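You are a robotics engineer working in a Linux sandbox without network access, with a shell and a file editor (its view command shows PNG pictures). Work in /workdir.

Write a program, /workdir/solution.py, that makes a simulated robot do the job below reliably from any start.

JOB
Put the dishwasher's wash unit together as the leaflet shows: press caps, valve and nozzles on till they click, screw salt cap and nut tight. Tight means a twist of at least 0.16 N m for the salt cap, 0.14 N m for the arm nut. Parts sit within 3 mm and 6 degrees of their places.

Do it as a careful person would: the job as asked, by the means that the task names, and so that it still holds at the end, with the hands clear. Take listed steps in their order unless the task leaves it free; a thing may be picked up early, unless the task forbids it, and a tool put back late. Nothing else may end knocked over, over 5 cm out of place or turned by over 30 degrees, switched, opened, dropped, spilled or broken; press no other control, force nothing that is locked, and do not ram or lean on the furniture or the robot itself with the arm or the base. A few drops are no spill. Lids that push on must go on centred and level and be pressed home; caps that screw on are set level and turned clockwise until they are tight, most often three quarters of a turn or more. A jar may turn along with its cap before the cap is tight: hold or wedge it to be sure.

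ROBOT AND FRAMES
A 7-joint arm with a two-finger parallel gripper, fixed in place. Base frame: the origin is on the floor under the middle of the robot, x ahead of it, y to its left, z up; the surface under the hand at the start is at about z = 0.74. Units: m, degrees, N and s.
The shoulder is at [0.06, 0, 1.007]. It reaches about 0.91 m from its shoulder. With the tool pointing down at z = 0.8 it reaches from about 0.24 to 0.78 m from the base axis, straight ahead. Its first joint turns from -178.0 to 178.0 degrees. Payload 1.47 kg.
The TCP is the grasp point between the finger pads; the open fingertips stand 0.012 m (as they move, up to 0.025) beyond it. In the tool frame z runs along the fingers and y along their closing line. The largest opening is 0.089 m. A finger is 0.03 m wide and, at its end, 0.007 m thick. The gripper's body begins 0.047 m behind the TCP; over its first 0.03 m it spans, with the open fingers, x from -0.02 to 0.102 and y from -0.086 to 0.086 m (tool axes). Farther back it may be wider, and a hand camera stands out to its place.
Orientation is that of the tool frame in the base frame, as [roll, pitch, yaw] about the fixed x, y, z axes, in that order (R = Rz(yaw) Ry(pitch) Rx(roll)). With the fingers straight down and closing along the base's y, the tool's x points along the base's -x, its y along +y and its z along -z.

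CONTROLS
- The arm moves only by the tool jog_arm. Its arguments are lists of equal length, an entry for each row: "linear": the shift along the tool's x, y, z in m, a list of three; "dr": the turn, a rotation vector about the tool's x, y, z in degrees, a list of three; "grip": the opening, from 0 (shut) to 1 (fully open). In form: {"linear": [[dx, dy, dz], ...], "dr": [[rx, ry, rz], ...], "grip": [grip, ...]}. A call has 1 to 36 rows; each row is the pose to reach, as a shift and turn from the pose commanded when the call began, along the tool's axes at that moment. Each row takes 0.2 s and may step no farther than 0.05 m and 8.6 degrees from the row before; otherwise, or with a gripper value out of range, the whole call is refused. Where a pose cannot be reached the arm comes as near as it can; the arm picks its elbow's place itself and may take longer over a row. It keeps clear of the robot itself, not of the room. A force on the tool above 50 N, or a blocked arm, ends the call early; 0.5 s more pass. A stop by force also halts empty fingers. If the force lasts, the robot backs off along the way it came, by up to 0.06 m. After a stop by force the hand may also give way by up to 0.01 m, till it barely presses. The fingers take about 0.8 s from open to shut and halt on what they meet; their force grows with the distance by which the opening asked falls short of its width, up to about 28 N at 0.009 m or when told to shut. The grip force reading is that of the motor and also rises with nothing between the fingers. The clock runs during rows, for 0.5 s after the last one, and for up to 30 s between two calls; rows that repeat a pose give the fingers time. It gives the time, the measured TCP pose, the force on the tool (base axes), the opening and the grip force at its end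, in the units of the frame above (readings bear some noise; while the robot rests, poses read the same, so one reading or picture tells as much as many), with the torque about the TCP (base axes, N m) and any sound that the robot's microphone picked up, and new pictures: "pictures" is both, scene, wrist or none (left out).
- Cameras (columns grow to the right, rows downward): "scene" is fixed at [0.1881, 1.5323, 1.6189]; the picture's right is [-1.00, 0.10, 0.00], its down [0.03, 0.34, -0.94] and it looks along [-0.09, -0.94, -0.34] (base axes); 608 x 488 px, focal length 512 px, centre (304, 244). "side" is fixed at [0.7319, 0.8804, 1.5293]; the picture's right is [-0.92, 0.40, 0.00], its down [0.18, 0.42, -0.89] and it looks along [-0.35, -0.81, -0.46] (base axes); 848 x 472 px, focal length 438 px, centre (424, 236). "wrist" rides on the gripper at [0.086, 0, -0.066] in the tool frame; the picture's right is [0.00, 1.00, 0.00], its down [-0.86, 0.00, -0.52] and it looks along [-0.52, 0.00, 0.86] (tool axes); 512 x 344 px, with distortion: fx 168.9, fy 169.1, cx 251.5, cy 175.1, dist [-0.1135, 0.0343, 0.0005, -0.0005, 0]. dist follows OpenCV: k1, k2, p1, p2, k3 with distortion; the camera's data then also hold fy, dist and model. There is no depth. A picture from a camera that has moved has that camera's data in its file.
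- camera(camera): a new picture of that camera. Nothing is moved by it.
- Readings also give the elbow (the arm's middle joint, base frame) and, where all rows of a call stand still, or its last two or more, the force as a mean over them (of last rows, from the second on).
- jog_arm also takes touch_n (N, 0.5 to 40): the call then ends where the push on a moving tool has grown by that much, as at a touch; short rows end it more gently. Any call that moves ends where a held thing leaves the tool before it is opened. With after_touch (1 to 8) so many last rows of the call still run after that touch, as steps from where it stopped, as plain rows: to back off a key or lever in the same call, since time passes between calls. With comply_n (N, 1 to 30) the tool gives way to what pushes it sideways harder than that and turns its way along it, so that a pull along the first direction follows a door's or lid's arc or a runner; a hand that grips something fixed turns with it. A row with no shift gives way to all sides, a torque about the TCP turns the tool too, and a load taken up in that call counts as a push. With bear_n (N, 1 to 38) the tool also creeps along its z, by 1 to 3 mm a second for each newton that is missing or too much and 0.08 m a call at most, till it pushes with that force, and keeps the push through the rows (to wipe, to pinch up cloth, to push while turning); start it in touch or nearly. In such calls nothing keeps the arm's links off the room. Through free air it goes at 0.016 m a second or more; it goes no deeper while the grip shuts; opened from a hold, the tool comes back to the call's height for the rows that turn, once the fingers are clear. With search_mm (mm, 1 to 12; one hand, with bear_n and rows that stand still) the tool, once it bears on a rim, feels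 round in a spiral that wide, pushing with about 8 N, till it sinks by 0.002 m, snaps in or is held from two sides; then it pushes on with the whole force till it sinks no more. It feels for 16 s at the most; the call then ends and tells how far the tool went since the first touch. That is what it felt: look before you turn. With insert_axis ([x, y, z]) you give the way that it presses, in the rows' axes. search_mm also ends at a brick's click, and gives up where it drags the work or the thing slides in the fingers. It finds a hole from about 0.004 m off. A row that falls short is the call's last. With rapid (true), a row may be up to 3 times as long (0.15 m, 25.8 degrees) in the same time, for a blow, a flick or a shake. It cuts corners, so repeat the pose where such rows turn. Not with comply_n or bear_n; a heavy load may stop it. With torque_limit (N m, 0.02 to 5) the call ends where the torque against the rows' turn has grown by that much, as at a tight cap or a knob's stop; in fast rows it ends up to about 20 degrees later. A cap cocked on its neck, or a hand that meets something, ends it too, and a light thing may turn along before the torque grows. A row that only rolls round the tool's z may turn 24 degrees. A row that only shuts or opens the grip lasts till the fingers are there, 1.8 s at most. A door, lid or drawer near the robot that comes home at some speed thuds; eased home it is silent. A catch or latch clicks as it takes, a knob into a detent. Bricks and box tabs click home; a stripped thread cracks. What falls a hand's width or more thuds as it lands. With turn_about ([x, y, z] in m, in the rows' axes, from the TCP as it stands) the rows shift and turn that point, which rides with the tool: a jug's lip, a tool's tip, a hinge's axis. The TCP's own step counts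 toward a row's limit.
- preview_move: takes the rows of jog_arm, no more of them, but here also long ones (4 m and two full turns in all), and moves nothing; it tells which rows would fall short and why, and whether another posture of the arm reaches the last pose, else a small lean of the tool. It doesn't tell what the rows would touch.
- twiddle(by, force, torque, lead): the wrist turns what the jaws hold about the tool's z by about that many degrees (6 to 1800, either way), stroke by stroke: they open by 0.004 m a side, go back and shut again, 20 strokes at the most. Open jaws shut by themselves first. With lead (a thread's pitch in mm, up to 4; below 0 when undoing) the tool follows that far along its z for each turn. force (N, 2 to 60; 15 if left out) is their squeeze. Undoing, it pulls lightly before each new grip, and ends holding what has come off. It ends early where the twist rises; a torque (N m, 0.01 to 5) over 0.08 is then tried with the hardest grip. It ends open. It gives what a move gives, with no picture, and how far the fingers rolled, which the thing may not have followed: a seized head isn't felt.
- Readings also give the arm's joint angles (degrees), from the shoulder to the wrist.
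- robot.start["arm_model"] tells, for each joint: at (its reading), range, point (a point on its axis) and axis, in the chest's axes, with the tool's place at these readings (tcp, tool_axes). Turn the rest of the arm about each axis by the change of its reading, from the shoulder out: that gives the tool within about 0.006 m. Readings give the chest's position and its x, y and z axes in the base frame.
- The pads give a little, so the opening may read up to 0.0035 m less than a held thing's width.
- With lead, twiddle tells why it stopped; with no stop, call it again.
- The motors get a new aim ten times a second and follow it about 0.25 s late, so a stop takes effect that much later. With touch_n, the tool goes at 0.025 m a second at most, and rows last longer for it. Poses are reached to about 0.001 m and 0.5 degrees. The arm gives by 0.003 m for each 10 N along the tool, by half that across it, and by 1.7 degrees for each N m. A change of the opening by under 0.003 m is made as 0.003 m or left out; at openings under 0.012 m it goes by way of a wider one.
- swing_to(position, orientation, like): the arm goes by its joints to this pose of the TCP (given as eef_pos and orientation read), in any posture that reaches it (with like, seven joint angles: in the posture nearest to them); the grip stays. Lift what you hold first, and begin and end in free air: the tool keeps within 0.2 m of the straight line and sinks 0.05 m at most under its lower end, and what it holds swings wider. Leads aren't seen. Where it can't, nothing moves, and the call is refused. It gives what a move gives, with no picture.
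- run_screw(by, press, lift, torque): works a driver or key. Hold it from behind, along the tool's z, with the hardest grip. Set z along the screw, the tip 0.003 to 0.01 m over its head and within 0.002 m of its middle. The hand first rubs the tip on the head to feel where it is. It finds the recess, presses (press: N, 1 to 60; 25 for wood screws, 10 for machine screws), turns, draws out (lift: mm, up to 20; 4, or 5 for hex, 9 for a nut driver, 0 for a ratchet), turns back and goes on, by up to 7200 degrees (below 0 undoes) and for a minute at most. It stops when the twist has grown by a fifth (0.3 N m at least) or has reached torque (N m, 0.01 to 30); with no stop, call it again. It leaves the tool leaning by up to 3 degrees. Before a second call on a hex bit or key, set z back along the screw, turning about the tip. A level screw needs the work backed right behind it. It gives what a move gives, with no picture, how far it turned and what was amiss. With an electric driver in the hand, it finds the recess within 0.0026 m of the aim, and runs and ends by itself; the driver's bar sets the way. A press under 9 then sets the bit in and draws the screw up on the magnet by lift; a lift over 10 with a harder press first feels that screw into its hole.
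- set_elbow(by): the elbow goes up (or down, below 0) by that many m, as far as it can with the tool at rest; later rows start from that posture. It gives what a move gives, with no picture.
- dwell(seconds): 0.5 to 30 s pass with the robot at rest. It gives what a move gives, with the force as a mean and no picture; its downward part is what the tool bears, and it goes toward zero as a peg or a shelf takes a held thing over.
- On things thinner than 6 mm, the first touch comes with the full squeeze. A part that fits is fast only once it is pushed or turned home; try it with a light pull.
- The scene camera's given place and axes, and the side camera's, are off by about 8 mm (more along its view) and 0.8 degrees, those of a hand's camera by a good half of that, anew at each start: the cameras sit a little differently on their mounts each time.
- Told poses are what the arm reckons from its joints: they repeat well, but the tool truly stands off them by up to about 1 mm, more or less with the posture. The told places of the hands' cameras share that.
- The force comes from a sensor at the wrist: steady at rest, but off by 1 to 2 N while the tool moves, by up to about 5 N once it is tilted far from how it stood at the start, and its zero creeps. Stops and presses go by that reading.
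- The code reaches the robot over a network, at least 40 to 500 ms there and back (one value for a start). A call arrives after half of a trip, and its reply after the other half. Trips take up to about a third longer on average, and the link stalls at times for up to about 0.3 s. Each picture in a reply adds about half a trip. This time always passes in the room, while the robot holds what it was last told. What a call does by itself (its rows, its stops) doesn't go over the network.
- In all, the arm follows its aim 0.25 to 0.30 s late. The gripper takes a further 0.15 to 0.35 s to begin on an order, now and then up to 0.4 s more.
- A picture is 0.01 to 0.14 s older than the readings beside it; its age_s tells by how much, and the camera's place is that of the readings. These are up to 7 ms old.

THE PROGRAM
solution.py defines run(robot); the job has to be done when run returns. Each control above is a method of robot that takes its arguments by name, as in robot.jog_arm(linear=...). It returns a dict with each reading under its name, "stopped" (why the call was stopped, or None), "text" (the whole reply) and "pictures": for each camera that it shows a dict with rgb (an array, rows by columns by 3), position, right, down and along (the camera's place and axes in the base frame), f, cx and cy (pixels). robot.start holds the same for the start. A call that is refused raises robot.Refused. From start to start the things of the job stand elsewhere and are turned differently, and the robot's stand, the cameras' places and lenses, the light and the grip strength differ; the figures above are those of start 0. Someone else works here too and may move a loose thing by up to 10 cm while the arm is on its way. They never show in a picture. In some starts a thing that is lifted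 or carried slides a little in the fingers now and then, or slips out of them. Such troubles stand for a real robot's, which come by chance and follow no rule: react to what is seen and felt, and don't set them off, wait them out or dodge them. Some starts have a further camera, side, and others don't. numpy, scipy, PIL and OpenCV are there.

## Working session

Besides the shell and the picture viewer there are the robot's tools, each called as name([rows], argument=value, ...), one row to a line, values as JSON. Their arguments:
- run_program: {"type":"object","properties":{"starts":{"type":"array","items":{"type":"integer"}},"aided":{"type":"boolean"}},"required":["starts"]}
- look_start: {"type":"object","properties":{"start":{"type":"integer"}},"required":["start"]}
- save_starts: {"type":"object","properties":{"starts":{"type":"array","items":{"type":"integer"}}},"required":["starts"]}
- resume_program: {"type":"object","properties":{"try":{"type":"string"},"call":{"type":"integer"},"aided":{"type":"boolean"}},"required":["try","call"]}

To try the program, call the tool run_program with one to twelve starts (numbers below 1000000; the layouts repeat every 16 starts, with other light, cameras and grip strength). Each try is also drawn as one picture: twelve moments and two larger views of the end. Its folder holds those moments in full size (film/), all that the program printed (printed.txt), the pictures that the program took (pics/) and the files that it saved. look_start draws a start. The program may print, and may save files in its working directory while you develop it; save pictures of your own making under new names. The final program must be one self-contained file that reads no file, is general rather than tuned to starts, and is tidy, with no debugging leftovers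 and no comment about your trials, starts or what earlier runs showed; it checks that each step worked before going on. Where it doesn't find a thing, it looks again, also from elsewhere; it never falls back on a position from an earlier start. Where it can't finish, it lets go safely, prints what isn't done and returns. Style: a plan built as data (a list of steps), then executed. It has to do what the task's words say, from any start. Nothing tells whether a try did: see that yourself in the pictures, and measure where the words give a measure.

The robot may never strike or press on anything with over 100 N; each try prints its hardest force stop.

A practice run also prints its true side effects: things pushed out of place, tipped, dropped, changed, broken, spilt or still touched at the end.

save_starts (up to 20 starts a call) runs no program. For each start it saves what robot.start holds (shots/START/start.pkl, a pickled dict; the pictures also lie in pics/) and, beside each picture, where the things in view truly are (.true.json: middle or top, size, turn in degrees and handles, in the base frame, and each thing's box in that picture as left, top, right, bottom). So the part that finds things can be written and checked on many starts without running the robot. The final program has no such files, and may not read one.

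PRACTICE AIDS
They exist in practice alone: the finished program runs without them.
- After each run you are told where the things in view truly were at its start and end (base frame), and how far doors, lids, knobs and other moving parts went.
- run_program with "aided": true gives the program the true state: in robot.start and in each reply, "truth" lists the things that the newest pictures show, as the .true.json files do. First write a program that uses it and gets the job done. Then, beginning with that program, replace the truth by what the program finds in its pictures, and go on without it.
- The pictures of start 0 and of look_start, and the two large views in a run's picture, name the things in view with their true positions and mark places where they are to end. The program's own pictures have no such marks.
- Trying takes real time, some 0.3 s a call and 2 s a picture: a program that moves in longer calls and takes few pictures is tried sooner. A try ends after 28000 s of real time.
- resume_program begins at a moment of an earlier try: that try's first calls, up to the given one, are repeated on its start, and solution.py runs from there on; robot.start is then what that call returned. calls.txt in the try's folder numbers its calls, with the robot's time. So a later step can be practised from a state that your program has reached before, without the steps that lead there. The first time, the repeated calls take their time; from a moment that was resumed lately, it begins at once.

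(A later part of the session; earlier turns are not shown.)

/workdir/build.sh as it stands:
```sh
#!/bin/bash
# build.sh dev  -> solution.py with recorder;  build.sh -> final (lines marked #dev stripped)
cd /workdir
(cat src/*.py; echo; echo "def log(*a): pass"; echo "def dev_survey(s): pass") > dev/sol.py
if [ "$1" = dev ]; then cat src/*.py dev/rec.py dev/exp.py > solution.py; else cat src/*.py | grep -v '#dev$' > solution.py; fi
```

```bash
cd /workdir && cat src/40_bench* src/50_looking*
```

```text
# ------------------------------------------------------------------------------------------- what is on the table

@dataclass(eq=False)
class Part:
    """A part: its body, or where it was last while it is missing; the step that fitted it; how far it is screwed on."""
    name: str
    body: Body = None
    last_seen: np.ndarray = None
    step: Step = None
    turned: float = 0

    @property
    def kind(self):
        return KINDS[self.name]

    @property
    def top(self):
        return self.body.pose.p + self.kind.top * MM * UP

    def put(self, pose):
        self.body, self.last_seen = Body(self.kind.shape, pose), pose.p

    def strike(self):
        self.body = self.step = None


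@dataclass(frozen=True, eq=False)
class Grasp:
    """The tool's pose in the frame of the part, and the part's width between the fingers."""
    tool: Pose
    width: float


def grasp_of(kind, side, tilt, shift, hold):
    """A grasp with the camera to this side of the part; the fingers' middle misses the part's axis by the shift."""
    width = kind.widths[side % 180 // 90] * MM
    axes = tool_axes(side, tilt)
    tips = level(side) * shift + UP * (kind.top - hold + 15 * np.sin(np.radians(tilt))) * MM
    return Grasp(Pose(tips - fingertip(width) * axes[:, 2], axes), width)


def over_deck(point, height):
    """The point at this height (mm) over the deck."""
    return at_height(point, TABLE_Z + (DECK + height) * MM)


class Bench:
    """The things on the table as far as they are known, and the room that they leave for the hand."""

    def __init__(self):
        self.base = self.leaflet = None
        self.trays = []
        self.parts = [Part(step.part) for step in PLAN if step.at]

    def part(self, name):
        return next(part for part in self.parts if part.name == name)

    def fitted(self):
        return [part for part in self.parts if part.step]

    def loose(self):
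        return [part for part in self.parts if not part.step]

    def fixtures(self):
        return [body for body in (self.base, self.leaflet, *self.trays) if body] + [part.body for part in self.fitted()]

    def bodies(self, without=None):
        bodies = self.fixtures() + [part.body for part in self.loose() if part.body]
        return [body for body in bodies if not without or body is not without.body]

    def on_base(self, point):
        return (abs(self.base.pose.local(point)[:2]) < np.array(BASE_SIZE) * MM / 2).all()

    def floor_at(self, point):
        on_tray = any((abs(tray.pose.local(point)[:2]) / MM < np.array(TRAY_SIZE) / 2 + 4).all() for tray in self.trays)
        return TABLE_Z + (DECK if self.on_base(point) else on_tray * TRAY_FLOOR) * MM

    def move_base(self, pose):
        """Records the base's new pose; the parts on it go along."""
        pose = standing(at_height(pose.p, TABLE_Z), pose.yaw)
        for part in self.parts:
            if part.body and self.on_base(part.body.pose.p):
                part.put(pose @ self.base.pose.inverse() @ part.body.pose)
        self.base.pose = pose

    def seat(self, step):
        """The pose in which the step's part is to end."""
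        frame = self.part(step.on).body.pose if step.on else self.base.pose
        return standing(over_deck(frame(np.array([*step.at, 0]) * MM), step.home), frame.yaw)

    def free_spot(self, part):
        """A pose on a tray, well within reach and near the part, where there is room all round it."""
        others = self.room(part).points
        spots = [standing(at_height(tray.pose(np.array([x, y, 0]) * MM), TABLE_Z + TRAY_FLOOR * MM), part.body.pose.yaw)
                 for tray in self.trays for x in range(-120, 121, 20) for y in range(-80, 81, 20)]
        options = [(10 * apart(spot.p, part.body.pose.p), spot) for spot in spots
                   if 0.36 < apart(spot.p, SHOULDER) < 0.68]
        spot = best_of(options, lambda spot: Body(part.kind.shape, spot).gap_to(others), enough=0.025, least=0.008)
        if spot is None:
            raise Trouble("there is no free spot on the trays")
        return spot

    def room(self, without=None):
        return Room(self.bodies(without))


class Room:
    """Tells how far the hand stays from some bodies."""

    def __init__(self, bodies):
        self.points = np.vstack([np.zeros((0, 3))] + [body.skin for body in bodies])

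    def clearance(self, tool, hand, load=None):
        """The gap that the hand leaves at this pose; the load is a body in the tool's frame."""
        offsets = self.points - tool.p
        near = (offsets[:, 2] > -0.09) & (np.hypot(offsets[:, 0], offsets[:, 1]) < 0.2 + np.maximum(offsets[:, 2], 0))
        local = offsets[near] @ tool.R
        gap = hand.distance(local).min(initial=0.05)
        return min(gap, load.gap_to(local)) if load else gap

    def shaft(self, tool, hand, rise):
        """The gap that the hand leaves on its way straight down to this pose."""
        return min(self.clearance(tool.moved(k * rise * UP), hand) for k in (0, 0.3, 0.6, 1))

    def route(self, start, goal, hand, load=None):
        """Rows from start to goal: up, round the robot as low as is safe, and down."""
        wanted = min(0.015, self.clearance(start, hand, load), self.clearance(goal, hand, load)) - 0.001
        lowest = max(start.p[2], goal.p[2], 0.86 if apart(start.p, goal.p) > 0.12 else 0)
        best = (-np.inf, None)
        for inward in (0, 0.06, 0.12):
            for height in lowest + np.array([0, 0.02, 0.04, 0.07, 0.11]):
                corners = [drawn_in(Pose(at_height(pose.p, height), pose.R)).moved(-inward * level(azimuth(pose.p)))
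                           for pose in (start, goal)]
                rows = [pose for a, b in zip([start, *corners], [*corners, goal])
                        for pose in arc(a, b)]
                rows = [drawn_in(pose) for pose in rows[:-1]] + [goal]
                gap = min(self.clearance(pose, hand, load) for pose in rows)
                if gap >= wanted:
                    return rows
                best = max(best, (gap, rows), key=lambda entry: entry[0])
        if best[0] < min(wanted, 0.002):
            raise Trouble("there is no free way for the hand")
        return best[1]


def best_of(options, gap_of, enough=0.005, least=0.0008):
    """Of (cost, option) pairs, the option that best weighs its cost (mm) against its gap; None if none has room."""
    best, best_worth = None, -np.inf
    for cost, option in sorted(options, key=lambda entry: entry[0]):
        if enough / MM - cost <= best_worth:
            break
        gap = gap_of(option)
        if gap >= least and min(gap, enough) / MM - cost > best_worth:
            best, best_worth = option, min(gap, enough) / MM - cost
    return best


# --------------------------------------------------------------------------------------------------------- looking

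FOUND, STILL_THERE = 0.5, 0.3
LEAFLET_REST = Pose(np.zeros(3), turn([1, 0, 0], 60))
ON_FLOOR = (0.01, 0.01, 0.0005, FIXED, FIXED, 0.1)
IN_PLACE = (0.001, 0.001, FIXED, FIXED, FIXED, 0.03)


def in_view(body, picture, blockers):
    return picture.shows(body.pose(body.shape.face), blockers).mean()


class Looker:
    """Moves the hand about and keeps the bench's record in line with the pictures."""

    def __init__(self, robot):
        self.arm = Arm(robot)
        self.bench = Bench()
        self.calibration = Calibration()
        self.held = None
        self.load = None

    def picture(self):
        return Picture(self.arm.shoot(), self.calibration)

    def way_to(self, goal, start=None, opening=None):
        hand = hand_shape(self.arm.opening, opening or self.arm.opening)
        return self.bench.room(self.held).route(start or self.arm.aim, goal, hand, self.load)

    def view_from(self, eye, tilt=0, facing=None):
        """Takes a picture with the camera at about this place."""
        room, hand = self.bench.room(self.held), hand_shape(self.arm.opening)
        outward = azimuth(eye)
        liked = 0 if facing is None else wrap(facing - outward)
        options = []
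        for roll in {liked, *range(-120, 121, 40)}:
            for lean in range(tilt, 46, 8):
                for rise in (0, 0.02, 0.05, 0.1):
                    axes = tool_axes(outward + roll, lean)
                    wished = Pose(eye + rise * UP - axes @ CAMERA, axes)
                    pose = drawn_in(wished).moved(-0.001 * level(outward))
                    pose = pose.moved(max(0.23 - apart(pose.p, SHOULDER), 0) * level(azimuth(pose.p)))
                    cost = abs(roll - liked) / 40 + (lean - tilt) / 8 + 100 * rise + 200 * apart(pose.p, wished.p)
                    if within_reach(pose):
                        options.append((cost, pose))
        pose = best_of(options, lambda pose: room.clearance(pose, hand, self.load), enough=0.02, least=0.012)
        if pose is None:
            raise Trouble("there is no room for a look")
        self.arm.move(self.way_to(pose), exact=False)
        return self.picture()

    def view_afar(self, bearing):
        return self.view_from(at_height(SHOULDER + 0.55 * level(bearing), 1.13), tilt=25)

    def view_around(self, middle, skew=0):
        """Four pictures that cover a tray's worth of the table."""
        axes = turn(UP, azimuth(middle) + skew)
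        return [self.view_from(at_height(middle + axes @ (out, side, 0), 0.99), tilt=20)
                for out, side in ((-0.07, -0.08), (0.08, -0.08), (0.08, 0.08), (-0.07, 0.08))]

    def find_base(self):
        """Looks to both sides of the hand till the base shows."""
        first, pictures = azimuth(self.arm.pose.p), []
        for swings in ((0,), (30,), (-30,), (60,), (-60,), (15, -15), (90, 45), (-45, -90)):
            pictures += [self.view_afar(np.clip(first + swing, -150, 150)) for swing in swings]
            found = search(BASE, pictures, SHOULDER + 0.3 * level(first), 0.7, floor=TABLE_Z, cell=0.004, count=3)
            if found and found[0][0] > FOUND:
                return found[0][1]
        raise Trouble("the base was not found")

    def survey(self, step):
        """Finds the base, calibrates the camera on it, and finds the leaflet, the trays and the parts."""
        self.arm.retreat()
        bench = self.bench = Bench()
        bench.base = self.find_base()
        middle = bench.base.pose.p
        side = 1 if azimuth(self.arm.pose.p) < azimuth(middle) else -1
        far = [self.view_afar(azimuth(middle) + side * swing) for swing in (-40, -20, 0, 20, 40)]
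        self.calibrate(far)
        leaflets = search(LEAFLET, far, middle, 0.6, [bench.base], rest=LEAFLET_REST, floor=TABLE_Z, cell=0.004)
        bench.leaflet = leaflets[0][1] if leaflets and leaflets[0][0] > STILL_THERE else None
        near = [self.view_from(at_height(middle + CAMERA[0] * level(facing), 0.985), facing=facing)
                for facing in azimuth(middle) + np.array([-135, -45, 45, 135])]
        if self.calibrate(far + near) < 0.7:
            raise Trouble("the camera could not be calibrated on the base")
        for score, tray in search(TRAY, far + near, middle, 0.7, bench.fixtures(), floor=TABLE_Z, cell=0.004):
            if score > 0.4 and all(apart(tray.pose.p, other.pose.p) > 0.24 for other in bench.trays):
                bench.trays.append(tray)
        if not bench.trays:
            raise Trouble("no tray was found")
        found = []
        for tray in bench.trays:
            pictures = self.view_around(tray.pose.p)
            tray.pose = fit(tray, pictures, ON_FLOOR, [bench.base])[0].pose
            found += self.sightings(pictures + near, tray.pose.p)
        self.record(found, FOUND)
        for part in bench.parts:
            self.find(part)
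        dev_survey(self)  #dev

    def calibrate(self, pictures):
        """Calibrates the camera on the base; returns the match."""
        self.bench.base.pose, self.calibration, match = calibrate(self.bench.base, pictures, self.calibration.mount)
        return match

    def sightings(self, pictures, middle, floor=TABLE_Z + 0.002):
        """Where the parts that are missing from the record may stand: (score, name, body)."""
        missing = [part.name for part in self.bench.parts if not part.body]
        return [(score, name, body) for name in dict.fromkeys(missing)
                for score, body in search(KINDS[name].shape, pictures, middle, 0.26, self.bench.fixtures(),
                                          floor=floor, count=3 + missing.count(name))]

    def record(self, sightings, least):
        """Shares out among the missing parts the places that are free and stand on a floor, as suits them all best."""
        bench, places = self.bench, []
        known = [body for body in bench.bodies(self.held) if body not in bench.trays]
        for score, name, body in sorted(sightings, key=lambda entry: -entry[0]):
            floor = bench.floor_at(body.pose.p)
            if score > least and abs(body.pose.p[2] - floor) < 0.012:
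                body.pose = Pose(at_height(body.pose.p, floor), body.pose.R)
                if not any(map(body.overlaps, known)):
                    rivals = next((rivals for first, rivals in places if body.overlaps(first)), None)
                    if rivals:
                        rivals.setdefault(name, (score - 0.9 * least, body))
                    else:
                        places.append((body, {name: (score - 0.9 * least, body)}))
        missing = [part for part in bench.parts if not part.body]
        worth = [[rivals.get(part.name, [0])[0] for _, rivals in places] for part in missing]
        for row, column in zip(*linear_sum_assignment(np.reshape(worth, (len(missing), len(places))), maximize=True)):
            if worth[row][column]:
                missing[row].put(places[column][1][missing[row].name][1].pose)
                log('   record', missing[row].name, missing[row].body.pose.p * 1e3, round(worth[row][column] + 0.9 * least, 2))  #dev

    def look_again(self, middle, least=FOUND, skew=0):
        """Looks at the table round this point, strikes parts that have gone from the record, and finds missing ones."""
        bench, pictures = self.bench, self.view_around(middle, skew)
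        for part in bench.loose():
            if part.body and part is not self.held and apart(part.body.pose.p, middle) < 0.22:
                if judge(part.body, pictures, ON_FLOOR, bench.bodies(part))[1] < STILL_THERE:
                    log('   struck', part.name)  #dev
                    part.strike()
        self.record(self.sightings(pictures, middle), least)
        if apart(middle, bench.base.pose.p) < 0.25:
            self.record(self.sightings(pictures, bench.base.pose.p, TABLE_Z + DECK * MM), least)

    def find(self, part):
        """Makes sure that the part is in the record, looking first where it was last seen."""
        places = [part.last_seen, *(tray.pose.p for tray in self.bench.trays), self.bench.base.pose.p]
        for least, skew in ((FOUND, 0), (0.35, 45)):
            for middle in places:
                if not part.body and middle is not None:
                    self.look_again(middle, least, skew)
        if not part.body:
            raise Trouble(f"the {part.name} was not found")

    def look_at(self, part, facing):
        """Measures the part's place from straight above; tells whether it and its neighbours stand as recorded."""
        bench, place = self.bench, part.body.pose.p
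        ahead = 0.02 * bool(part.kind.shape.period) * level(facing)
        picture = self.view_from(part.top + ahead + 0.11 * UP, facing=facing)
        body, match = locate(part.body, picture, bench.bodies(part))
        score = match * colour_share(body, [picture], bench.bodies(part)) ** 0.5
        log('   nadir', (body.pose.p - place) * 1e3, round(match, 2), round(score, 2))  #dev
        part.put(standing(at_height(body.pose.p, place[2]), body.pose.yaw))
        gone = [part] * bool(score < STILL_THERE)
        for other in bench.loose():
            if other is not part and other.body and apart(other.body.pose.p, place) < 0.15:
                blockers = bench.bodies(other)
                if in_view(other.body, picture, blockers) > 0.9:
                    score = judge(other.body, [picture], ON_FLOOR, blockers)[1]
                    if score < 0.35: log('   neighbour', other.name, round(score, 2))  #dev
                    gone += [other] * bool(score < 0.08)
        for other in gone:
            other.strike()
        if gone:
            self.look_again(place)
        return not gone

    def track_base(self, picture):
        """Corrects the poses of the base and the spray arm from a picture taken over them; tells whether it could."""
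        bench = self.bench
        load = [Body(self.load.shape, picture.tool @ self.load.pose)] if self.load else []
        for reaches in ((4, 3, 2, 1.5, 1.5), (12, 9, 6, 4, 3, 2, 1.5, 1.5)):
            base, match, count = fit(bench.base, [picture], (0.004, 0.004, 0.001, FIXED, FIXED, 0.03),
                                     load + [part.body for part in bench.fitted()], reaches=reaches)
            log('   base', (base.pose.p - bench.base.pose.p) * 1e3, round(wrap(base.pose.yaw - bench.base.pose.yaw), 2), round(match, 2), count)  #dev
            if match > 0.7 and count > 30:
                bench.move_base(base.pose)
                return not bench.part("spray arm").step or self.track_spray_arm(picture, load)
        return False

    def track_spray_arm(self, picture, load):
        """Finds how the spray arm, which spins freely, is turned; its nozzles go along."""
        bench = self.bench
        spray, nozzles = bench.part("spray arm"), [part for part in bench.fitted() if part.step.on]
        drums = tuple(drum(8, 14, 30, part.step.at[0]) for part in nozzles)
        shape = replace(SPRAY_ARM, drums=SPRAY_ARM.drums + drums, outlined=drums)
        blockers = load + [part.body for part in bench.fitted() if part.name == "arm nut"]
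        hub, found = bench.seat(spray.step).p, []
        for yaw in spray.body.pose.yaw + np.array([0, 30, -30, 60, -60, 90]):
            poses = [standing(hub, yaw + change) for change in np.arange(-16, 16, 0.2)]
            body = likeliest(Body(shape, standing(hub, yaw)), picture, poses, blockers)
            found.append(fit(body, [picture], (0.0003, 0.0003, 0.001, FIXED, 0.01, 0.05), blockers, body.pose.R,
                             (2, 1.5, 1.5)))
            if found[-1][1] > 0.6:
                break
        body, match, count = max(found, key=lambda entry: entry[1])
        log('   arm', body.pose.R.T @ (body.pose.p - hub) * 1e3, 'yaw', round(wrap(body.pose.yaw - bench.base.pose.yaw), 2), 'lean', round(body.pose.lean, 1), round(match, 2), count, len(found))  #dev
        if match < 0.4 or count < 20:
            return False
        spray.put(standing(at_height(body.pose.p, hub[2]), body.pose.yaw))
        for part in nozzles:
            part.put(bench.seat(part.step))
        return True

    def look_over_base(self):
        """Brings the base's pose up to date from high above it, wherever it has gone; returns the pictures."""
        bench = self.bench
        pictures = self.view_around(bench.base.pose.p)
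        if not any(map(self.track_base, pictures)):
            found = search(BASE, pictures, bench.base.pose.p, 0.35, floor=TABLE_Z, cell=0.004, count=3)
            if found and found[0][0] > STILL_THERE:
                bench.move_base(found[0][1].pose)
            if not any(map(self.track_base, pictures)):
                raise Trouble("the base was not found")
        return pictures

    def check(self, part):
        """Makes sure that the part shows in its place: from where the hand is, or else from two other sides."""
        for look in range(3):
            facing = azimuth(part.top) + 140 * look - 210
            picture = self.view_from(part.top + 0.12 * UP, facing=facing) if look else self.picture()
            self.track_base(picture)
            body, score = judge(part.body, [picture], IN_PLACE, self.bench.bodies(part))
            log('   check', (body.pose.p - part.body.pose.p) * 1e3, round(wrap(body.pose.yaw - part.body.pose.yaw), 1), round(score, 2))  #dev
            if score > STILL_THERE:
                return
        part.strike()
        raise Trouble(f"the {part.name} does not show in its place")
```

```bash
cd /workdir && cat src/60_handling*
```

```text
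# -------------------------------------------------------------------------------------------------------- handling

PLAY = 0.009
TILTS = (0, 5, 10, 15, 20, 26, 32, 40)


def turns_of(kind, pose):
    """The poses in which the part looks the same as in this one."""
    if kind.shape.period:
        return [pose, pose @ standing((0, 0, 0), 180)]
    return [standing(pose.p, azimuth(pose.p) + roll) for roll in range(-150, 151, 15)]


def grasps_of(kind, tilt, hold):
    """The grasps with this tilt, each with its cost."""
    sides = [0] if not kind.shape.period else range(0, 360, 180 // len(kind.widths))
    shifts = [0] if kind.shape.period else [0, 5, -5, 9, -9]
    return [(abs(shift) / 3 + side % 180 / 90, grasp_of(kind, side, tilt, shift * MM, hold))
            for side in sides for shift in shifts]


def stance(room, poses, grasp, liked=0):
    """Of these poses of a part, one that leaves the hand room, with the wrist turned about as liked; or None."""
    hand = hand_shape(grasp.width + PLAY)
    options = [(abs(wrist_turn(pose @ grasp.tool) - liked) / 150, pose) for pose in poses
               if within_reach(pose @ grasp.tool) and within_reach((pose @ grasp.tool).moved(0.025 * UP))]
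    return best_of(options, lambda pose: room.shaft(pose @ grasp.tool, hand, 0.04))


class Handler(Looker):
    """Takes parts up, carries them and puts them down. The load is the held part's body in the tool's frame."""

    in_work = grasp = as_gripped = None

    @property
    def load_pose(self):
        return self.arm.pose @ self.load.pose

    def tool_for(self, pose):
        """The tool's pose that puts the held part in this one."""
        return pose @ self.load.pose.inverse()

    def plan_grasp(self, part, place, tilts, hold):
        """A grasp that suits the part both where it is and at the place: (its pose, the grasp), or None."""
        kind, room = part.kind, self.bench.room(part)
        here = [part.body.pose] if kind.shape.period else turns_of(kind, part.body.pose)

        def gap(grasp):
            poses = [stance(room, poses, grasp) for poses in (here, turns_of(kind, place))]
            hand = hand_shape(grasp.width + PLAY)
            return min(room.shaft(pose @ grasp.tool, hand, 0.04) if pose else -1 for pose in poses)

        grasp = best_of([(cost + tilt / 5, grasp) for tilt in tilts for cost, grasp in grasps_of(kind, tilt, hold)], gap)
        return grasp and (stance(room, here, grasp), grasp)

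    def pick(self, part, place, tilts, hold):
        """Takes hold of the part so that it can be set at the place; tells whether any grasp suits."""
        self.in_work = part
        for _ in range(5):
            self.find(part)
            plan = self.plan_grasp(part, place, tilts, hold)
            if not plan:
                return False
            pose, grasp = plan
            if self.look_at(part, facing_of(pose @ grasp.tool)) and apart(pose.p, part.body.pose.p) < 0.003:
                pose = part.body.pose if part.kind.shape.period else Pose(part.body.pose.p, pose.R)
                if self.reach_over(part, pose @ grasp.tool, grasp.width + PLAY):
                    self.close_on(part, pose, grasp)
                    return True
        raise Trouble(f"the {part.name} does not stay in its place")

    def reach_over(self, part, tool, opening):
        """Brings the open fingers just over the part; tells whether it still stands there."""
        high = drawn_in(tool.moved(0.05 * UP))
        low = drawn_in(Pose(at_height(tool.p, part.top[2] + 0.032), tool.R))
        self.arm.move(self.way_to(high, opening=opening), opening)
        if self.arm.follow(line(high, low, 0.005) + [low] * 2, touch_n=6):
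            raise Trouble(f"the fingers met something over the {part.name}")
        self.arm.settle()
        body, match = locate(part.body, self.picture(), self.bench.bodies(part))
        log('   hover', (body.pose.p - part.body.pose.p) * 1e3, round(match, 2))  #dev
        return match > STILL_THERE and apart(body.pose.p, part.body.pose.p) < 0.003

    def close_on(self, part, pose, grasp):
        arm, tool = self.arm, pose @ grasp.tool
        if arm.touch(tool, 0.004, force=4):
            raise Trouble(f"the fingers met something beside the {part.name}")
        arm.set_opening(0)
        if abs(arm.opening - grasp.width) > 0.003:
            raise Trouble(f"the fingers did not close on the {part.name}")
        pitch = twist_between(tool, arm.pose)[1][1]
        in_hand = Pose(arm.pose.local(pose.p) * (1, 0, 1), turn([0, 1, 0], -pitch) @ grasp.tool.R.T)
        log('   in hand', arm.pose.local(pose.p) * 1e3, 'roll', round(wrist_turn(tool)), 'tilt', round(180 - tool.lean))  #dev
        self.held, self.grasp, self.load = part, grasp, Body(part.kind.shape, in_hand)
        self.as_gripped = self.picture()

    def holds(self):
        return self.held and abs(self.arm.opening - self.grasp.width) < 0.004

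    def watch_load(self):
        """Makes sure that the held part sits in the fingers as it was gripped; returns the picture."""
        picture = self.picture()
        if not self.holds() or has_slid(self.load, self.as_gripped, picture):
            raise Trouble(f"the {self.held.name} has slid in the fingers")
        return picture

    def carry_over(self, pose, height):
        """Carries the held part to this height over the pose."""
        lift = upward(self.arm.aim, 0.04)
        self.arm.move(lift + self.way_to(drawn_in(self.tool_for(pose).moved(height * UP)), lift[-1]))

    def draw_clear(self):
        """Draws the held part up out of what guides it; tells whether it came under a light pull."""
        arm, room = self.arm, self.bench.room(self.held)
        for height in np.arange(0, 0.1, 0.005):
            if Body(self.load.shape, self.load_pose.moved(height * UP)).gap_to(room.points) > 0.002:
                break
        self.unload()
        came = not height or not arm.follow(upward(arm.aim, height, 0.002), touch_n=5)
        if came:
            self.held.turned = 0
        return came

    def unload(self):
        if np.linalg.norm(self.arm.force) > 2.5:
            self.arm.bear(0)

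    def let_go(self):
        """Opens the fingers; the part is recorded where it was held."""
        self.unload()
        self.held.put(standing(self.load_pose.p, self.load_pose.yaw))
        self.held = self.load = None
        self.arm.set_opening(self.grasp.width + PLAY)

    def rise(self, height=0.045):
        self.arm.move(upward(self.arm.aim, height), exact=False)

    def put_down(self):
        """Sets the held part on a free spot; where something has come to stand there, on another."""
        arm, bench, part = self.arm, self.bench, self.held
        for _ in range(3):
            spot = stance(bench.room(part), turns_of(part.kind, bench.free_spot(part)), self.grasp)
            if not spot:
                break
            self.carry_over(spot, 0.05)
            near, deep = (self.tool_for(spot).moved(height * UP) for height in (0.006, -0.012))
            arm.follow(line(arm.aim, near, 0.005) + line(near, deep, 0.0012), touch_n=3)
            if self.load_pose.p[2] < spot.p[2] + 0.008:
                self.let_go()
                part.put(standing(at_height(part.body.pose.p, spot.p[2]), part.body.pose.yaw))
                return self.rise()
            self.rise()
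            self.look_again(spot.p)
        raise Trouble(f"there is no room to put the {part.name} down")

    def shift(self, part):
        """Sets the part down where the hand can take it as it likes; tells whether it could be taken."""
        kind = part.kind
        deeper = 6 * (len(kind.shape.outlined) < 2)
        if not self.pick(part, self.bench.free_spot(part), TILTS, min(kind.top - 4, kind.hold + deeper)):
            return False
        self.put_down()
        return True

    def make_room(self, part):
        """Shifts the part, or else one of its neighbours."""
        near = [other for other in self.bench.loose() if other.body and apart(other.top, part.top) < 0.15]
        near.sort(key=lambda other: (other is not part, other.body.gap_to(part.body.skin)))
        if not any(other.body and self.shift(other) for other in near[:4]):
            raise Trouble(f"the {part.name} cannot be reached")

    def free_hand(self):
        """Whatever has happened: leaves the hand empty and clear of things."""
        if self.holds():
            try:
                if self.draw_clear():
                    return self.put_down()
            except Trouble:
                if self.holds():
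                    self.arm.touch(Pose(at_height(self.arm.aim.p, TABLE_Z), self.arm.aim.R), 0.003)
        if self.holds():
            self.let_go()
        elif self.held:
            self.held.put(self.load_pose)
            self.held.strike()
            self.held = self.load = None
        self.arm.set_opening(self.arm.opening + PLAY * (self.arm.grip == 0))
        self.rise()
```

```bash
cd /workdir && cat src/70_fitting*; cat dev/rec.py dev/exp.py
```

```text
# --------------------------------------------------------------------------------------------------------- fitting

ATTEMPTS = 6
STIRS = ((0.8, 5), (1.4, 4), (0.7, 7), (2.0, 4), (2.6, 4), (0.7, 12))
PUSHES = (12, 19, 26, 32, 38, 43)


class Fitter(Handler):
    """Carries out the plan's steps: sets parts on their seats and makes them fast."""

    @property
    def height(self):
        """The height of the held part's foot over the deck, in mm."""
        return (self.load_pose.p[2] - TABLE_Z) / MM - DECK

    def seat_poses(self, part, step, grasp):
        """The part's poses on its seat over which the arm can also hover."""
        hover = (max(step.entry, step.over) + 13 - step.home) * MM * UP
        return [pose for pose in turns_of(part.kind, self.bench.seat(step))
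                if within_reach((pose @ grasp.tool).moved(hover))]

    def seat_tilts(self, part, step):
        """The least tilts of the tool at which the part can be set on its seat."""
        room = self.bench.room(part)
        for index, tilt in enumerate(TILTS):
            if any(stance(room, self.seat_poses(part, step, grasp), grasp)
                   for _, grasp in grasps_of(part.kind, tilt, part.kind.hold)):
                return TILTS[index:index + 1 + (index > 0)]
        raise Trouble(f"the seat of the {part.name} cannot be reached")

    def choose(self, step):
        """Of the loose parts that suit the step: one that is on its seat already, or else the one with most room."""
        bench = self.bench

        def worth(part):
            if not part.body:
                return -1
            return part.body.gap_to(bench.room(part).points) + (apart(part.top, bench.seat(step).p) < 0.005)

        return max((part for part in bench.loose() if part.name == step.part), key=worth)

    def fetch(self, part, step):
        """Takes hold of the part in a grasp that suits its seat; tells whether it is caught on that seat already."""
        for _ in range(4):
            if not self.pick(part, self.bench.seat(step), self.seat_tilts(part, step), part.kind.hold):
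                self.make_room(part)
            elif apart(part.top, self.bench.seat(step).p) > 0.005:
                return False
            elif self.draw_clear():
                self.put_down()
            else:
                return True
        raise Trouble(f"the {part.name} cannot be taken")

    def hover(self, step):
        """Holds the part over its seat and looks at both; returns the seat as it shows, turned as suits the hand."""
        bench, part = self.bench, self.held
        for _ in range(3):
            place = bench.seat(step).p
            inward = wrap(heading(bench.base.pose.p - place) - azimuth(place))
            liked = 150 if step.pitch else inward if step.on else 0
            seat = stance(bench.room(part), self.seat_poses(part, step, self.grasp), self.grasp, liked)
            if not seat:
                raise Trouble(f"there is no room to fit the {part.name}")
            self.carry_over(seat, (max(step.entry, step.over) + 12 - step.home) * MM)
            if not self.track_base(self.watch_load()):
                raise Trouble("the base is not where it was")
            seen = bench.seat(step)
            if apart(seen.p, seat.p) < 0.005:
                return standing(seen.p, seat.yaw + wrap(seen.yaw - seat.yaw, 180) * bool(part.kind.shape.period))
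        raise Trouble(f"the seat of the {part.name} does not stay in its place")

    def set_on(self, step):
        """Fetches the step's part and brings it to rest on its seat, still held; returns it."""
        part = self.in_work = self.choose(step)
        caught = self.fetch(part, step)
        if step.rest < step.entry:
            self.work_in(step, self.load_pose if caught else self.descend(step, self.hover(step)))
        elif not caught:
            self.plug_in(step)
        return part

    def descend(self, step, seat):
        """Lines the part up over its guide, coming from the side both times to even out the joints' play; lowers it."""
        above = self.tool_for(Pose(over_deck(seat.p, step.entry + 2.5), seat.R))
        centred = Pose(at_height(above.p, self.arm.aim.p[2]), above.R)
        rows = [above.moved(0.0015 * level(azimuth(above.p) + 90))] * 2 + [above] * 2
        self.arm.move([centred] + line(centred, rows[0]) + rows[1:3])
        log('   over', (self.load_pose.p - seat.p)[:2] * 1e3, round(self.height, 1))  #dev
        self.lower(step, rows)
        log('   down', (self.load_pose.p - seat.p)[:2] * 1e3, round(self.height, 1), 'F', self.arm.force)  #dev
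        return seat

    def lower(self, step, rows):
        """After these rows, lowers the part till it meets something: slowly at its entry and at its rest."""
        rows = list(rows)
        for height, stride in ((step.entry - 2.5, 0.0008), (step.rest + 3, 0.0045), (step.rest - 9, 0.0012)):
            drop = (rows[-1] @ self.load.pose).p[2] - over_deck(rows[-1].p, height)[2]
            rows += line(rows[-1], rows[-1].moved(-drop * UP), stride) if drop > 0 else []
        if not self.arm.follow(rows, touch_n=3):
            raise Trouble(f"the {self.held.name} met no seat")

    def work_in(self, step, seat):
        """Where the part catches on its way to its rest, stirs it under a light push till it goes on."""
        lowest, stirs = step.entry, list(STIRS)
        if self.height > step.rest + 1.2:
            self.watch_load()
        while self.height > step.rest + 1.2:
            if self.height < lowest - 0.7:
                seat, lowest, stirs = Pose(self.load_pose.p, seat.R), self.height, list(STIRS)
            if not stirs:
                raise Trouble(f"the {step.part} does not go onto its seat")
            before = self.height
            self.stir(seat, *stirs.pop(0))
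            log('   stirred', len(STIRS) - len(stirs), (self.load_pose.p - self.bench.seat(step).p)[:2] * 1e3, round(self.height, 1), 'F', self.arm.force)  #dev
            if step.rest + 1.2 < self.height < before - 0.7:
                self.arm.bear(1)
                self.lower(step, [self.arm.aim])
                log('   lowered', (self.load_pose.p - self.bench.seat(step).p)[:2] * 1e3, round(self.height, 1), 'F', self.arm.force)  #dev

    def stir(self, seat, radius, push):
        """Bears on the part and moves it round the seat's middle by this radius (mm), twisting it to and fro."""
        arm, room, hand = self.arm, self.bench.room(self.held), hand_shape(self.grasp.width)
        middle = at_height(seat.p, self.load_pose.p[2])
        tool = self.tool_for(Pose(middle, seat.R))
        clear = all(within_reach(pose) and room.clearance(pose, hand) > 0.001
                    for pose in (tool.turned(UP, twist, middle) for twist in (-10, 10)))
        twist = 10 if clear and not self.load.shape.period else 1.2
        rows = [tool.turned(UP, twist * np.sin(k * np.pi / 4), middle)
                .moved(push * give(middle) + radius * MM * min(1, k / 4, (20 - k) / 3) * level(30 * k))
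                for k in range(21)]
        arm.follow(line(arm.aim, rows[0], 0.002) + rows[:1])
        arm.follow(rows[1:], touch_n=6)

    def plug_in(self, step):
        """Brings the part into the mouth of its push fit and pushes it in as far as the fingers' hold allows.

        The spray arm rocks and spins at the lightest touch. So a nozzle comes down beside its spigot's middle,
        bears on the spigot till the arm is steady, and only then slides along the arm into line."""
        arm, bench = self.arm, self.bench
        for _ in range(3):
            seat = self.hover(step)
            aside = 0.004 * level(heading(seat.p - bench.base.pose.p)) * bool(step.on)
            self.descend(step, seat.moved(aside))
            self.note(step, 'touch', True)  #dev
            arm.bear(4.5)
            self.note(step, 'loaded', True)  #dev
            arm.follow(line(arm.aim, arm.aim.moved(-aside), 0.0007) + [arm.aim.moved(-aside)])
            self.note(step, 'slid')  #dev
            arm.bear(4.5)
            if self.track_base(self.picture()) and apart(self.load_pose.p, bench.seat(step).p) < 0.0022:
                if self.push_in(step):
                    return
            self.note(step, 'missed')  #dev
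            self.draw_clear()
        raise Trouble(f"the {step.part} does not go onto its seat")

    def push_in(self, step):
        """Pushes on the held part; tells whether it clicks, or at least sinks by more than its seat yields."""
        arm, clicks, height, force = self.arm, self.arm.clicks, self.height, self.arm.force[2]
        self.note(step, 'begin')  #dev
        for push in (12, 19, 23):
            arm.bear(push)
            self.note(step, f'push{push}')  #dev
            if arm.clicks > clicks:
                return True
        yielding = 0.03 + 0.15 * (step.at[0] / 109) ** 2 * bool(step.on)
        log('   sinks', round((height - self.height) / (arm.force[2] - force) - yielding, 2))  #dev
        return height - self.height > (yielding + 0.12) * (arm.force[2] - force)

    def leave(self, part, step):
        """Records the part as fitted, takes the hand away and looks at the result."""
        part.put(self.bench.seat(step))
        part.step = step
        self.rise()
        self.check(part)

    def lay(self, step):
        part = self.set_on(step)
        self.let_go()
        self.leave(part, step)

    def press(self, step):
        clicks = self.arm.clicks
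        part = self.set_on(step)
        self.let_go()
        if self.arm.clicks == clicks:
            self.press_home(part, step)
        self.leave(part, step)

    def press_home(self, part, step):
        """Presses on the part's top with the shut fingers, harder and harder, till it clicks."""
        arm, clicks, axes = self.arm, self.arm.clicks, self.arm.aim.R
        tips = Pose(0.013 * axes[:, 0] * (axes[2, 0] > 0.03) - fingertip(0) * axes[:, 2] + part.kind.top * MM * UP, axes)
        clear = (step.rest - step.home + 6) * MM * UP
        arm.move(line(arm.aim, tips.moved(over_deck(part.top, step.home) + clear)))
        if not self.track_base(self.picture()):
            raise Trouble("the base is not where it was")
        on_top = tips.moved(self.bench.seat(step).p)
        log('   press aim', (on_top.p + clear - arm.aim.p) * 1e3)  #dev
        arm.set_opening(0)
        arm.move(line(arm.aim, on_top.moved(clear)))
        if not arm.touch(on_top.moved(-0.008 * UP), 0.0015):
            raise Trouble(f"the {part.name} is not on its seat")
        log('   top met', (arm.pose.p - on_top.p) * 1e3)  #dev
        at_home = arm.pose.p[2] < on_top.p[2] + 0.0007
        for push in PUSHES:
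            if arm.clicks == clicks:
                arm.bear(push)
                log('   press', push, 'F', arm.force, 'at', (arm.pose.p - on_top.p) * 1e3)  #dev
        arm.bear(0)
        if arm.clicks == clicks and not at_home:
            raise Trouble(f"the {part.name} does not click home")

    def screw(self, step):
        part = self.set_on(step)
        needed = 360 * (step.rest - step.home) / step.pitch
        if not self.wind(step, needed + 720 - part.turned):
            raise Trouble(f"the {part.name} does not take its thread")
        if part.turned < needed / 2:
            self.wind(step, -part.turned - 60)
            raise Trouble(f"the {part.name} is cocked on its thread")
        self.tighten(step)
        self.let_go()
        self.leave(part, step)

    def sweep(self, start, axis, stride, most):
        """Rows that turn the hand about the upright axis, clockwise by the stride each, as far as there is room."""
        room, hand, rows = self.bench.room(self.held), hand_shape(self.grasp.width + PLAY), []
        while len(rows) < min(35, most / abs(stride)):
            pose = start.turned(UP, -stride * (len(rows) + 1), axis)
            if not within_reach(pose) or wrist_turn(pose) * np.sign(stride) < -140 or room.clearance(pose, hand) < 0.002:
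                break
            rows.append(pose)
        return rows

    def regrip(self, axis, stride, most):
        """Opens the fingers, turns the hand about the held part's axis, and shuts them again."""
        arm = self.arm
        free = self.tool_for(standing(axis, self.load_pose.yaw))
        arm.follow([free])
        arm.set_opening(self.grasp.width + PLAY)
        arm.move([free] + self.sweep(free, axis, stride, most))
        arm.set_opening(0)
        if not self.holds():
            raise Trouble(f"the {self.held.name} has left its seat")

    def wind(self, step, degrees):
        """Turns the held part clockwise along its thread, stroke by stroke; tells whether a rising twist ended it."""
        arm, part, stride = self.arm, self.held, 8 * np.sign(degrees)
        axis, goal, lead = self.load_pose.p, part.turned + degrees, -step.pitch * MM / 360 * UP
        for _ in range(40):
            began = self.tool_for(standing(axis, self.load_pose.yaw))
            rows = [pose.moved(2 * give(axis) + lead * stride * (k + 1))
                    for k, pose in enumerate(self.sweep(began, axis, stride, abs(goal - part.turned)))]
            stop = rows and arm.follow(rows, torque_limit=0.1 if degrees > 0 else 0.5)
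            turned = wrap(facing_of(began) - facing_of(arm.pose) - 20 * stride) + 20 * stride
            part.turned += turned
            axis = axis + lead * turned + 0.00012 * arm.force * (1, 1, 0)
            log('   stroke', len(rows), round(part.turned), 'F', arm.force, 'T', round(arm.twist, 3), 'axis', (axis - self.bench.seat(step).p) * 1e3, 'h', round(self.height, 1))  #dev
            if stop and degrees > 0 and max(self.nudge(axis) for _ in range(2)) > 0.1:
                return True
            if (goal - part.turned) * np.sign(degrees) < 8:
                break
            self.regrip(axis, -stride, abs(goal - part.turned) + 8)
        return False

    def nudge(self, axis):
        """Turns the held part on by a little; returns the twist that this takes."""
        self.arm.follow([self.arm.aim.turned(UP, -degrees, axis) for degrees in (1.2, 2.4, 2.4)])
        log('   nudge', 'F', self.arm.force, 'T', round(self.arm.twist, 3), round(facing_of(self.arm.pose), 1))  #dev
        return self.arm.twist

    def tighten(self, step):
        """Turns on till the twist, measured against that of the open hand, is safely over the step's torque."""
        arm, axis = self.arm, self.load_pose.p
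        for _ in range(4):
            for _ in range(10):
                if arm.twist < step.torque + 0.07:
                    self.nudge(axis)
            loaded = arm.twist
            self.unload()
            arm.set_opening(self.grasp.width + PLAY)
            log('   tight', round(loaded - arm.twist, 3))  #dev
            if loaded - arm.twist > step.torque + 0.04:
                return
            self.regrip(axis, -8, 32)
        raise Trouble(f"the {step.part} does not get tight")

    def align(self, step):
        """Turns the spray arm, which spins freely, till it lies along the base."""
        arm, bench, part = self.arm, self.bench, self.bench.part(step.part)
        for _ in range(4):
            hub = part.body.pose.p
            facing = azimuth(hub) + wrap(part.body.pose.yaw + 90 - azimuth(hub), 180)
            if not self.track_base(self.view_from(over_deck(hub, 190), facing=facing)):
                raise Trouble("the base is not where it was")
            askew = wrap(part.body.pose.yaw - bench.base.pose.yaw, 180)
            if abs(askew) < 0.8:
                return
            holds = [part.body.pose @ Pose(np.array([x, 0, 5]) * MM - fingertip(0.026) * axes[:, 2], axes)
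                     for x in (-93, 93, -61, 61) for axes in (tool_axes(0), tool_axes(180))]
            options = [(abs(wrist_turn(tool)) / 150 - apart(tool.p, hub) / 0.03, tool) for tool in holds
                       if all(within_reach(pose.moved(0.045 * UP)) for pose in (tool, tool.turned(UP, -askew, hub)))]
            room = Room([bench.base, *filter(None, [bench.leaflet])])
            tool = best_of(options, lambda tool: min(room.clearance(tool.turned(UP, -k * askew, hub), hand_shape(0.044))
                                                     for k in (0, 0.5, 1)))
            if not tool:
                raise Trouble("the spray arm cannot be reached")
            arm.move(self.way_to(tool.moved(0.045 * UP), opening=0.044), 0.044)
            if arm.touch(tool, 0.004, force=4):
                raise Trouble("the fingers met something beside the spray arm")
            arm.set_opening(0)
            arm.follow([tool.turned(UP, -k * askew, hub) for k in np.linspace(0, 1, int(abs(askew) / 2) + 3)], touch_n=8)
            arm.set_opening(0.044)
            self.rise()
            part.put(standing(hub, part.body.pose.yaw - askew))
        raise Trouble("the spray arm does not stay along the base")

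    def inspect(self, step):
        """Looks the finished unit over, and fits anew what has left its place."""
        bench, pictures = self.bench, self.look_over_base()
        for part in bench.fitted():
            blockers, own_step = bench.bodies(part), part.step
            if max(in_view(part.body, picture, blockers) for picture in pictures) > 0.6:
                score = judge(part.body, pictures, IN_PLACE, blockers)[1]
                log('   inspect', part.name, round(score, 2))  #dev
                if score < STILL_THERE:
                    try:
                        self.check(part)
                    except Trouble:
                        self.perform(own_step)
        self.arm.retreat()

    def perform(self, step):
        """Carries the step out; after a mishap, frees the hand, looks anew and tries again."""
        for attempt in range(ATTEMPTS):
            try:
                if attempt:
                    self.recover(step)
                elif self.arm.contorted:
                    self.arm.retreat()
                return getattr(self, step.action)(step)
            except Trouble as trouble:
                log('   TROUBLE', trouble)  #dev
                mishap = trouble
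        raise mishap

    def recover(self, step):
        """Frees the hand and looks at the unit and for the part in work, which may have dropped onto its seat."""
        bench, part = self.bench, self.in_work
        self.free_hand()
        if step.action == "survey":
            return
        self.arm.retreat()
        pictures = self.look_over_base()
        if part and not part.body and part.name == step.part:
            resting = Body(part.kind.shape, bench.seat(step).moved((step.rest - step.home) * MM * UP))
            score = judge(resting, pictures, IN_PLACE, bench.bodies())[1]
            log('   on seat', round(score, 2))  #dev
            if score > FOUND:
                return part.put(resting.pose)
        if part and part.last_seen is not None:
            self.look_again(part.last_seen)


def run(robot):
    fitter = Fitter(robot)
    for index, step in enumerate(PLAN):
        log('=====', step, step.at)  #dev
        try:
            fitter.perform(step)
        except Trouble as trouble:
            log('   GIVEN UP')  #dev
            if step.part not in ('', 'feed tower', 'bearing ring', 'spray arm', 'arm nut'): fitter.free_hand(); continue  #dev
            print(f"Stopped: {trouble}. Not done: {'; '.join(map(str, PLAN[index:]))}.")
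            try:
                fitter.free_hand()
                fitter.arm.retreat()
            except Trouble as trouble:
                print(f"The hand could not be taken clear: {trouble}.")
            return
    print("The wash unit is put together.")


import pickle as _pk, time as _time
np.set_printoptions(precision=2, suppress=True, linewidth=200)
_LOG = open('log.txt', 'w', buffering=1)
def log(*a): print(*a, file=_LOG)
class _Rec:
    def __init__(s, r):
        s._r = r; s.start = r.start; s.Refused = r.Refused; s.n = 0; s.pics = 0; s.last = r.start
    def __getattr__(s, name):
        f = getattr(s._r, name)
        def g(**kw):
            s.n += 1
            try: o = f(**kw)
            except s._r.Refused as e:
                log(f'  #{s.n} {name} REFUSED {e}'); raise
            if name == 'camera':
                _pk.dump({**s.last, 'pictures': o['pictures']}, open(f'p{s.n:04d}.pkl', 'wb')); log(f'  #{s.n} picture'); return o
            if name == 'preview_move': return o
            s.last = o
            opts = {k: (np.round(v, 2).tolist() if not isinstance(v, str) else v) for k, v in kw.items() if k not in ('linear', 'dr', 'grip')}
            known = ('time', 'eef_pos', 'orientation', 'wrist_force', 'wrist_torque', 'grip_width', 'grip_force', 'joint angles', 'elbow', 'chest', 'joints allow', 'mean force')
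            extra = [l for l in o['text'].split('\n') if l.strip() and not l.startswith(known)]
            log(f"  #{s.n} t{o['time']:.0f} {name[:7]} {len(kw.get('grip', []))} {opts or ''} p{np.round(np.array(o['eef_pos'])*1e3,1).tolist()} F{np.round(o['wrist_force'],1).tolist()} Tz{o['wrist_torque'][2]:.2f} w{o['grip_width']*1e3:.1f}/{o['grip_force']:.0f} j3,7 {o['joint angles'][2]:.0f},{o['joint angles'][6]:.0f}", *extra)
            return o
        return g
_run = run
def run(robot):
    t = _time.time(); r = _Rec(robot)
    try: _run(r)
    except Exception:
        import traceback; log(traceback.format_exc()); print(traceback.format_exc()[-600:])
    log('real', round(_time.time() - t), 'cpu', round(_time.process_time()), 'calls', r.n)


def dev_survey(s):
    bench = s.bench
    c = s.calibration; _pk.dump((c.mount.p, c.mount.R, c.white, c.offset), open('cal.pkl', 'wb')); log('offset', np.array(c.offset) * 1e3)
    log('base', bench.base.pose.p * 1e3, bench.base.pose.yaw, 'leaflet', bench.leaflet and bench.leaflet.pose.p * 1e3, 'missing', [p.name for p in bench.parts if not p.body])
    f = lambda x: x and (x.pose.p, x.pose.R)
    _pk.dump(dict(base=f(bench.base), leaflet=f(bench.leaflet), trays=[f(t) for t in bench.trays], parts=[f(p.body) for p in bench.parts]), open('bench.pkl', 'wb'))

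def _note(s, step, tag, look=False):
    if look: s.track_base(s.picture())
    seat = s.bench.seat(step); R = seat.R[:, :2] * np.sign(step.at[0])
    log('   X', tag, 'e', (s.load_pose.p - seat.p) @ R * 1e3, 'd', round(step.entry - s.height, 1), 'F', s.arm.force @ R, round(s.arm.force[2], 1))
Fitter.note = _note
```

```bash
cd /workdir && ./build.sh dev && python3 -c "import ast;ast.parse(open('solution.py').read())"
```

```text
(no output)
```

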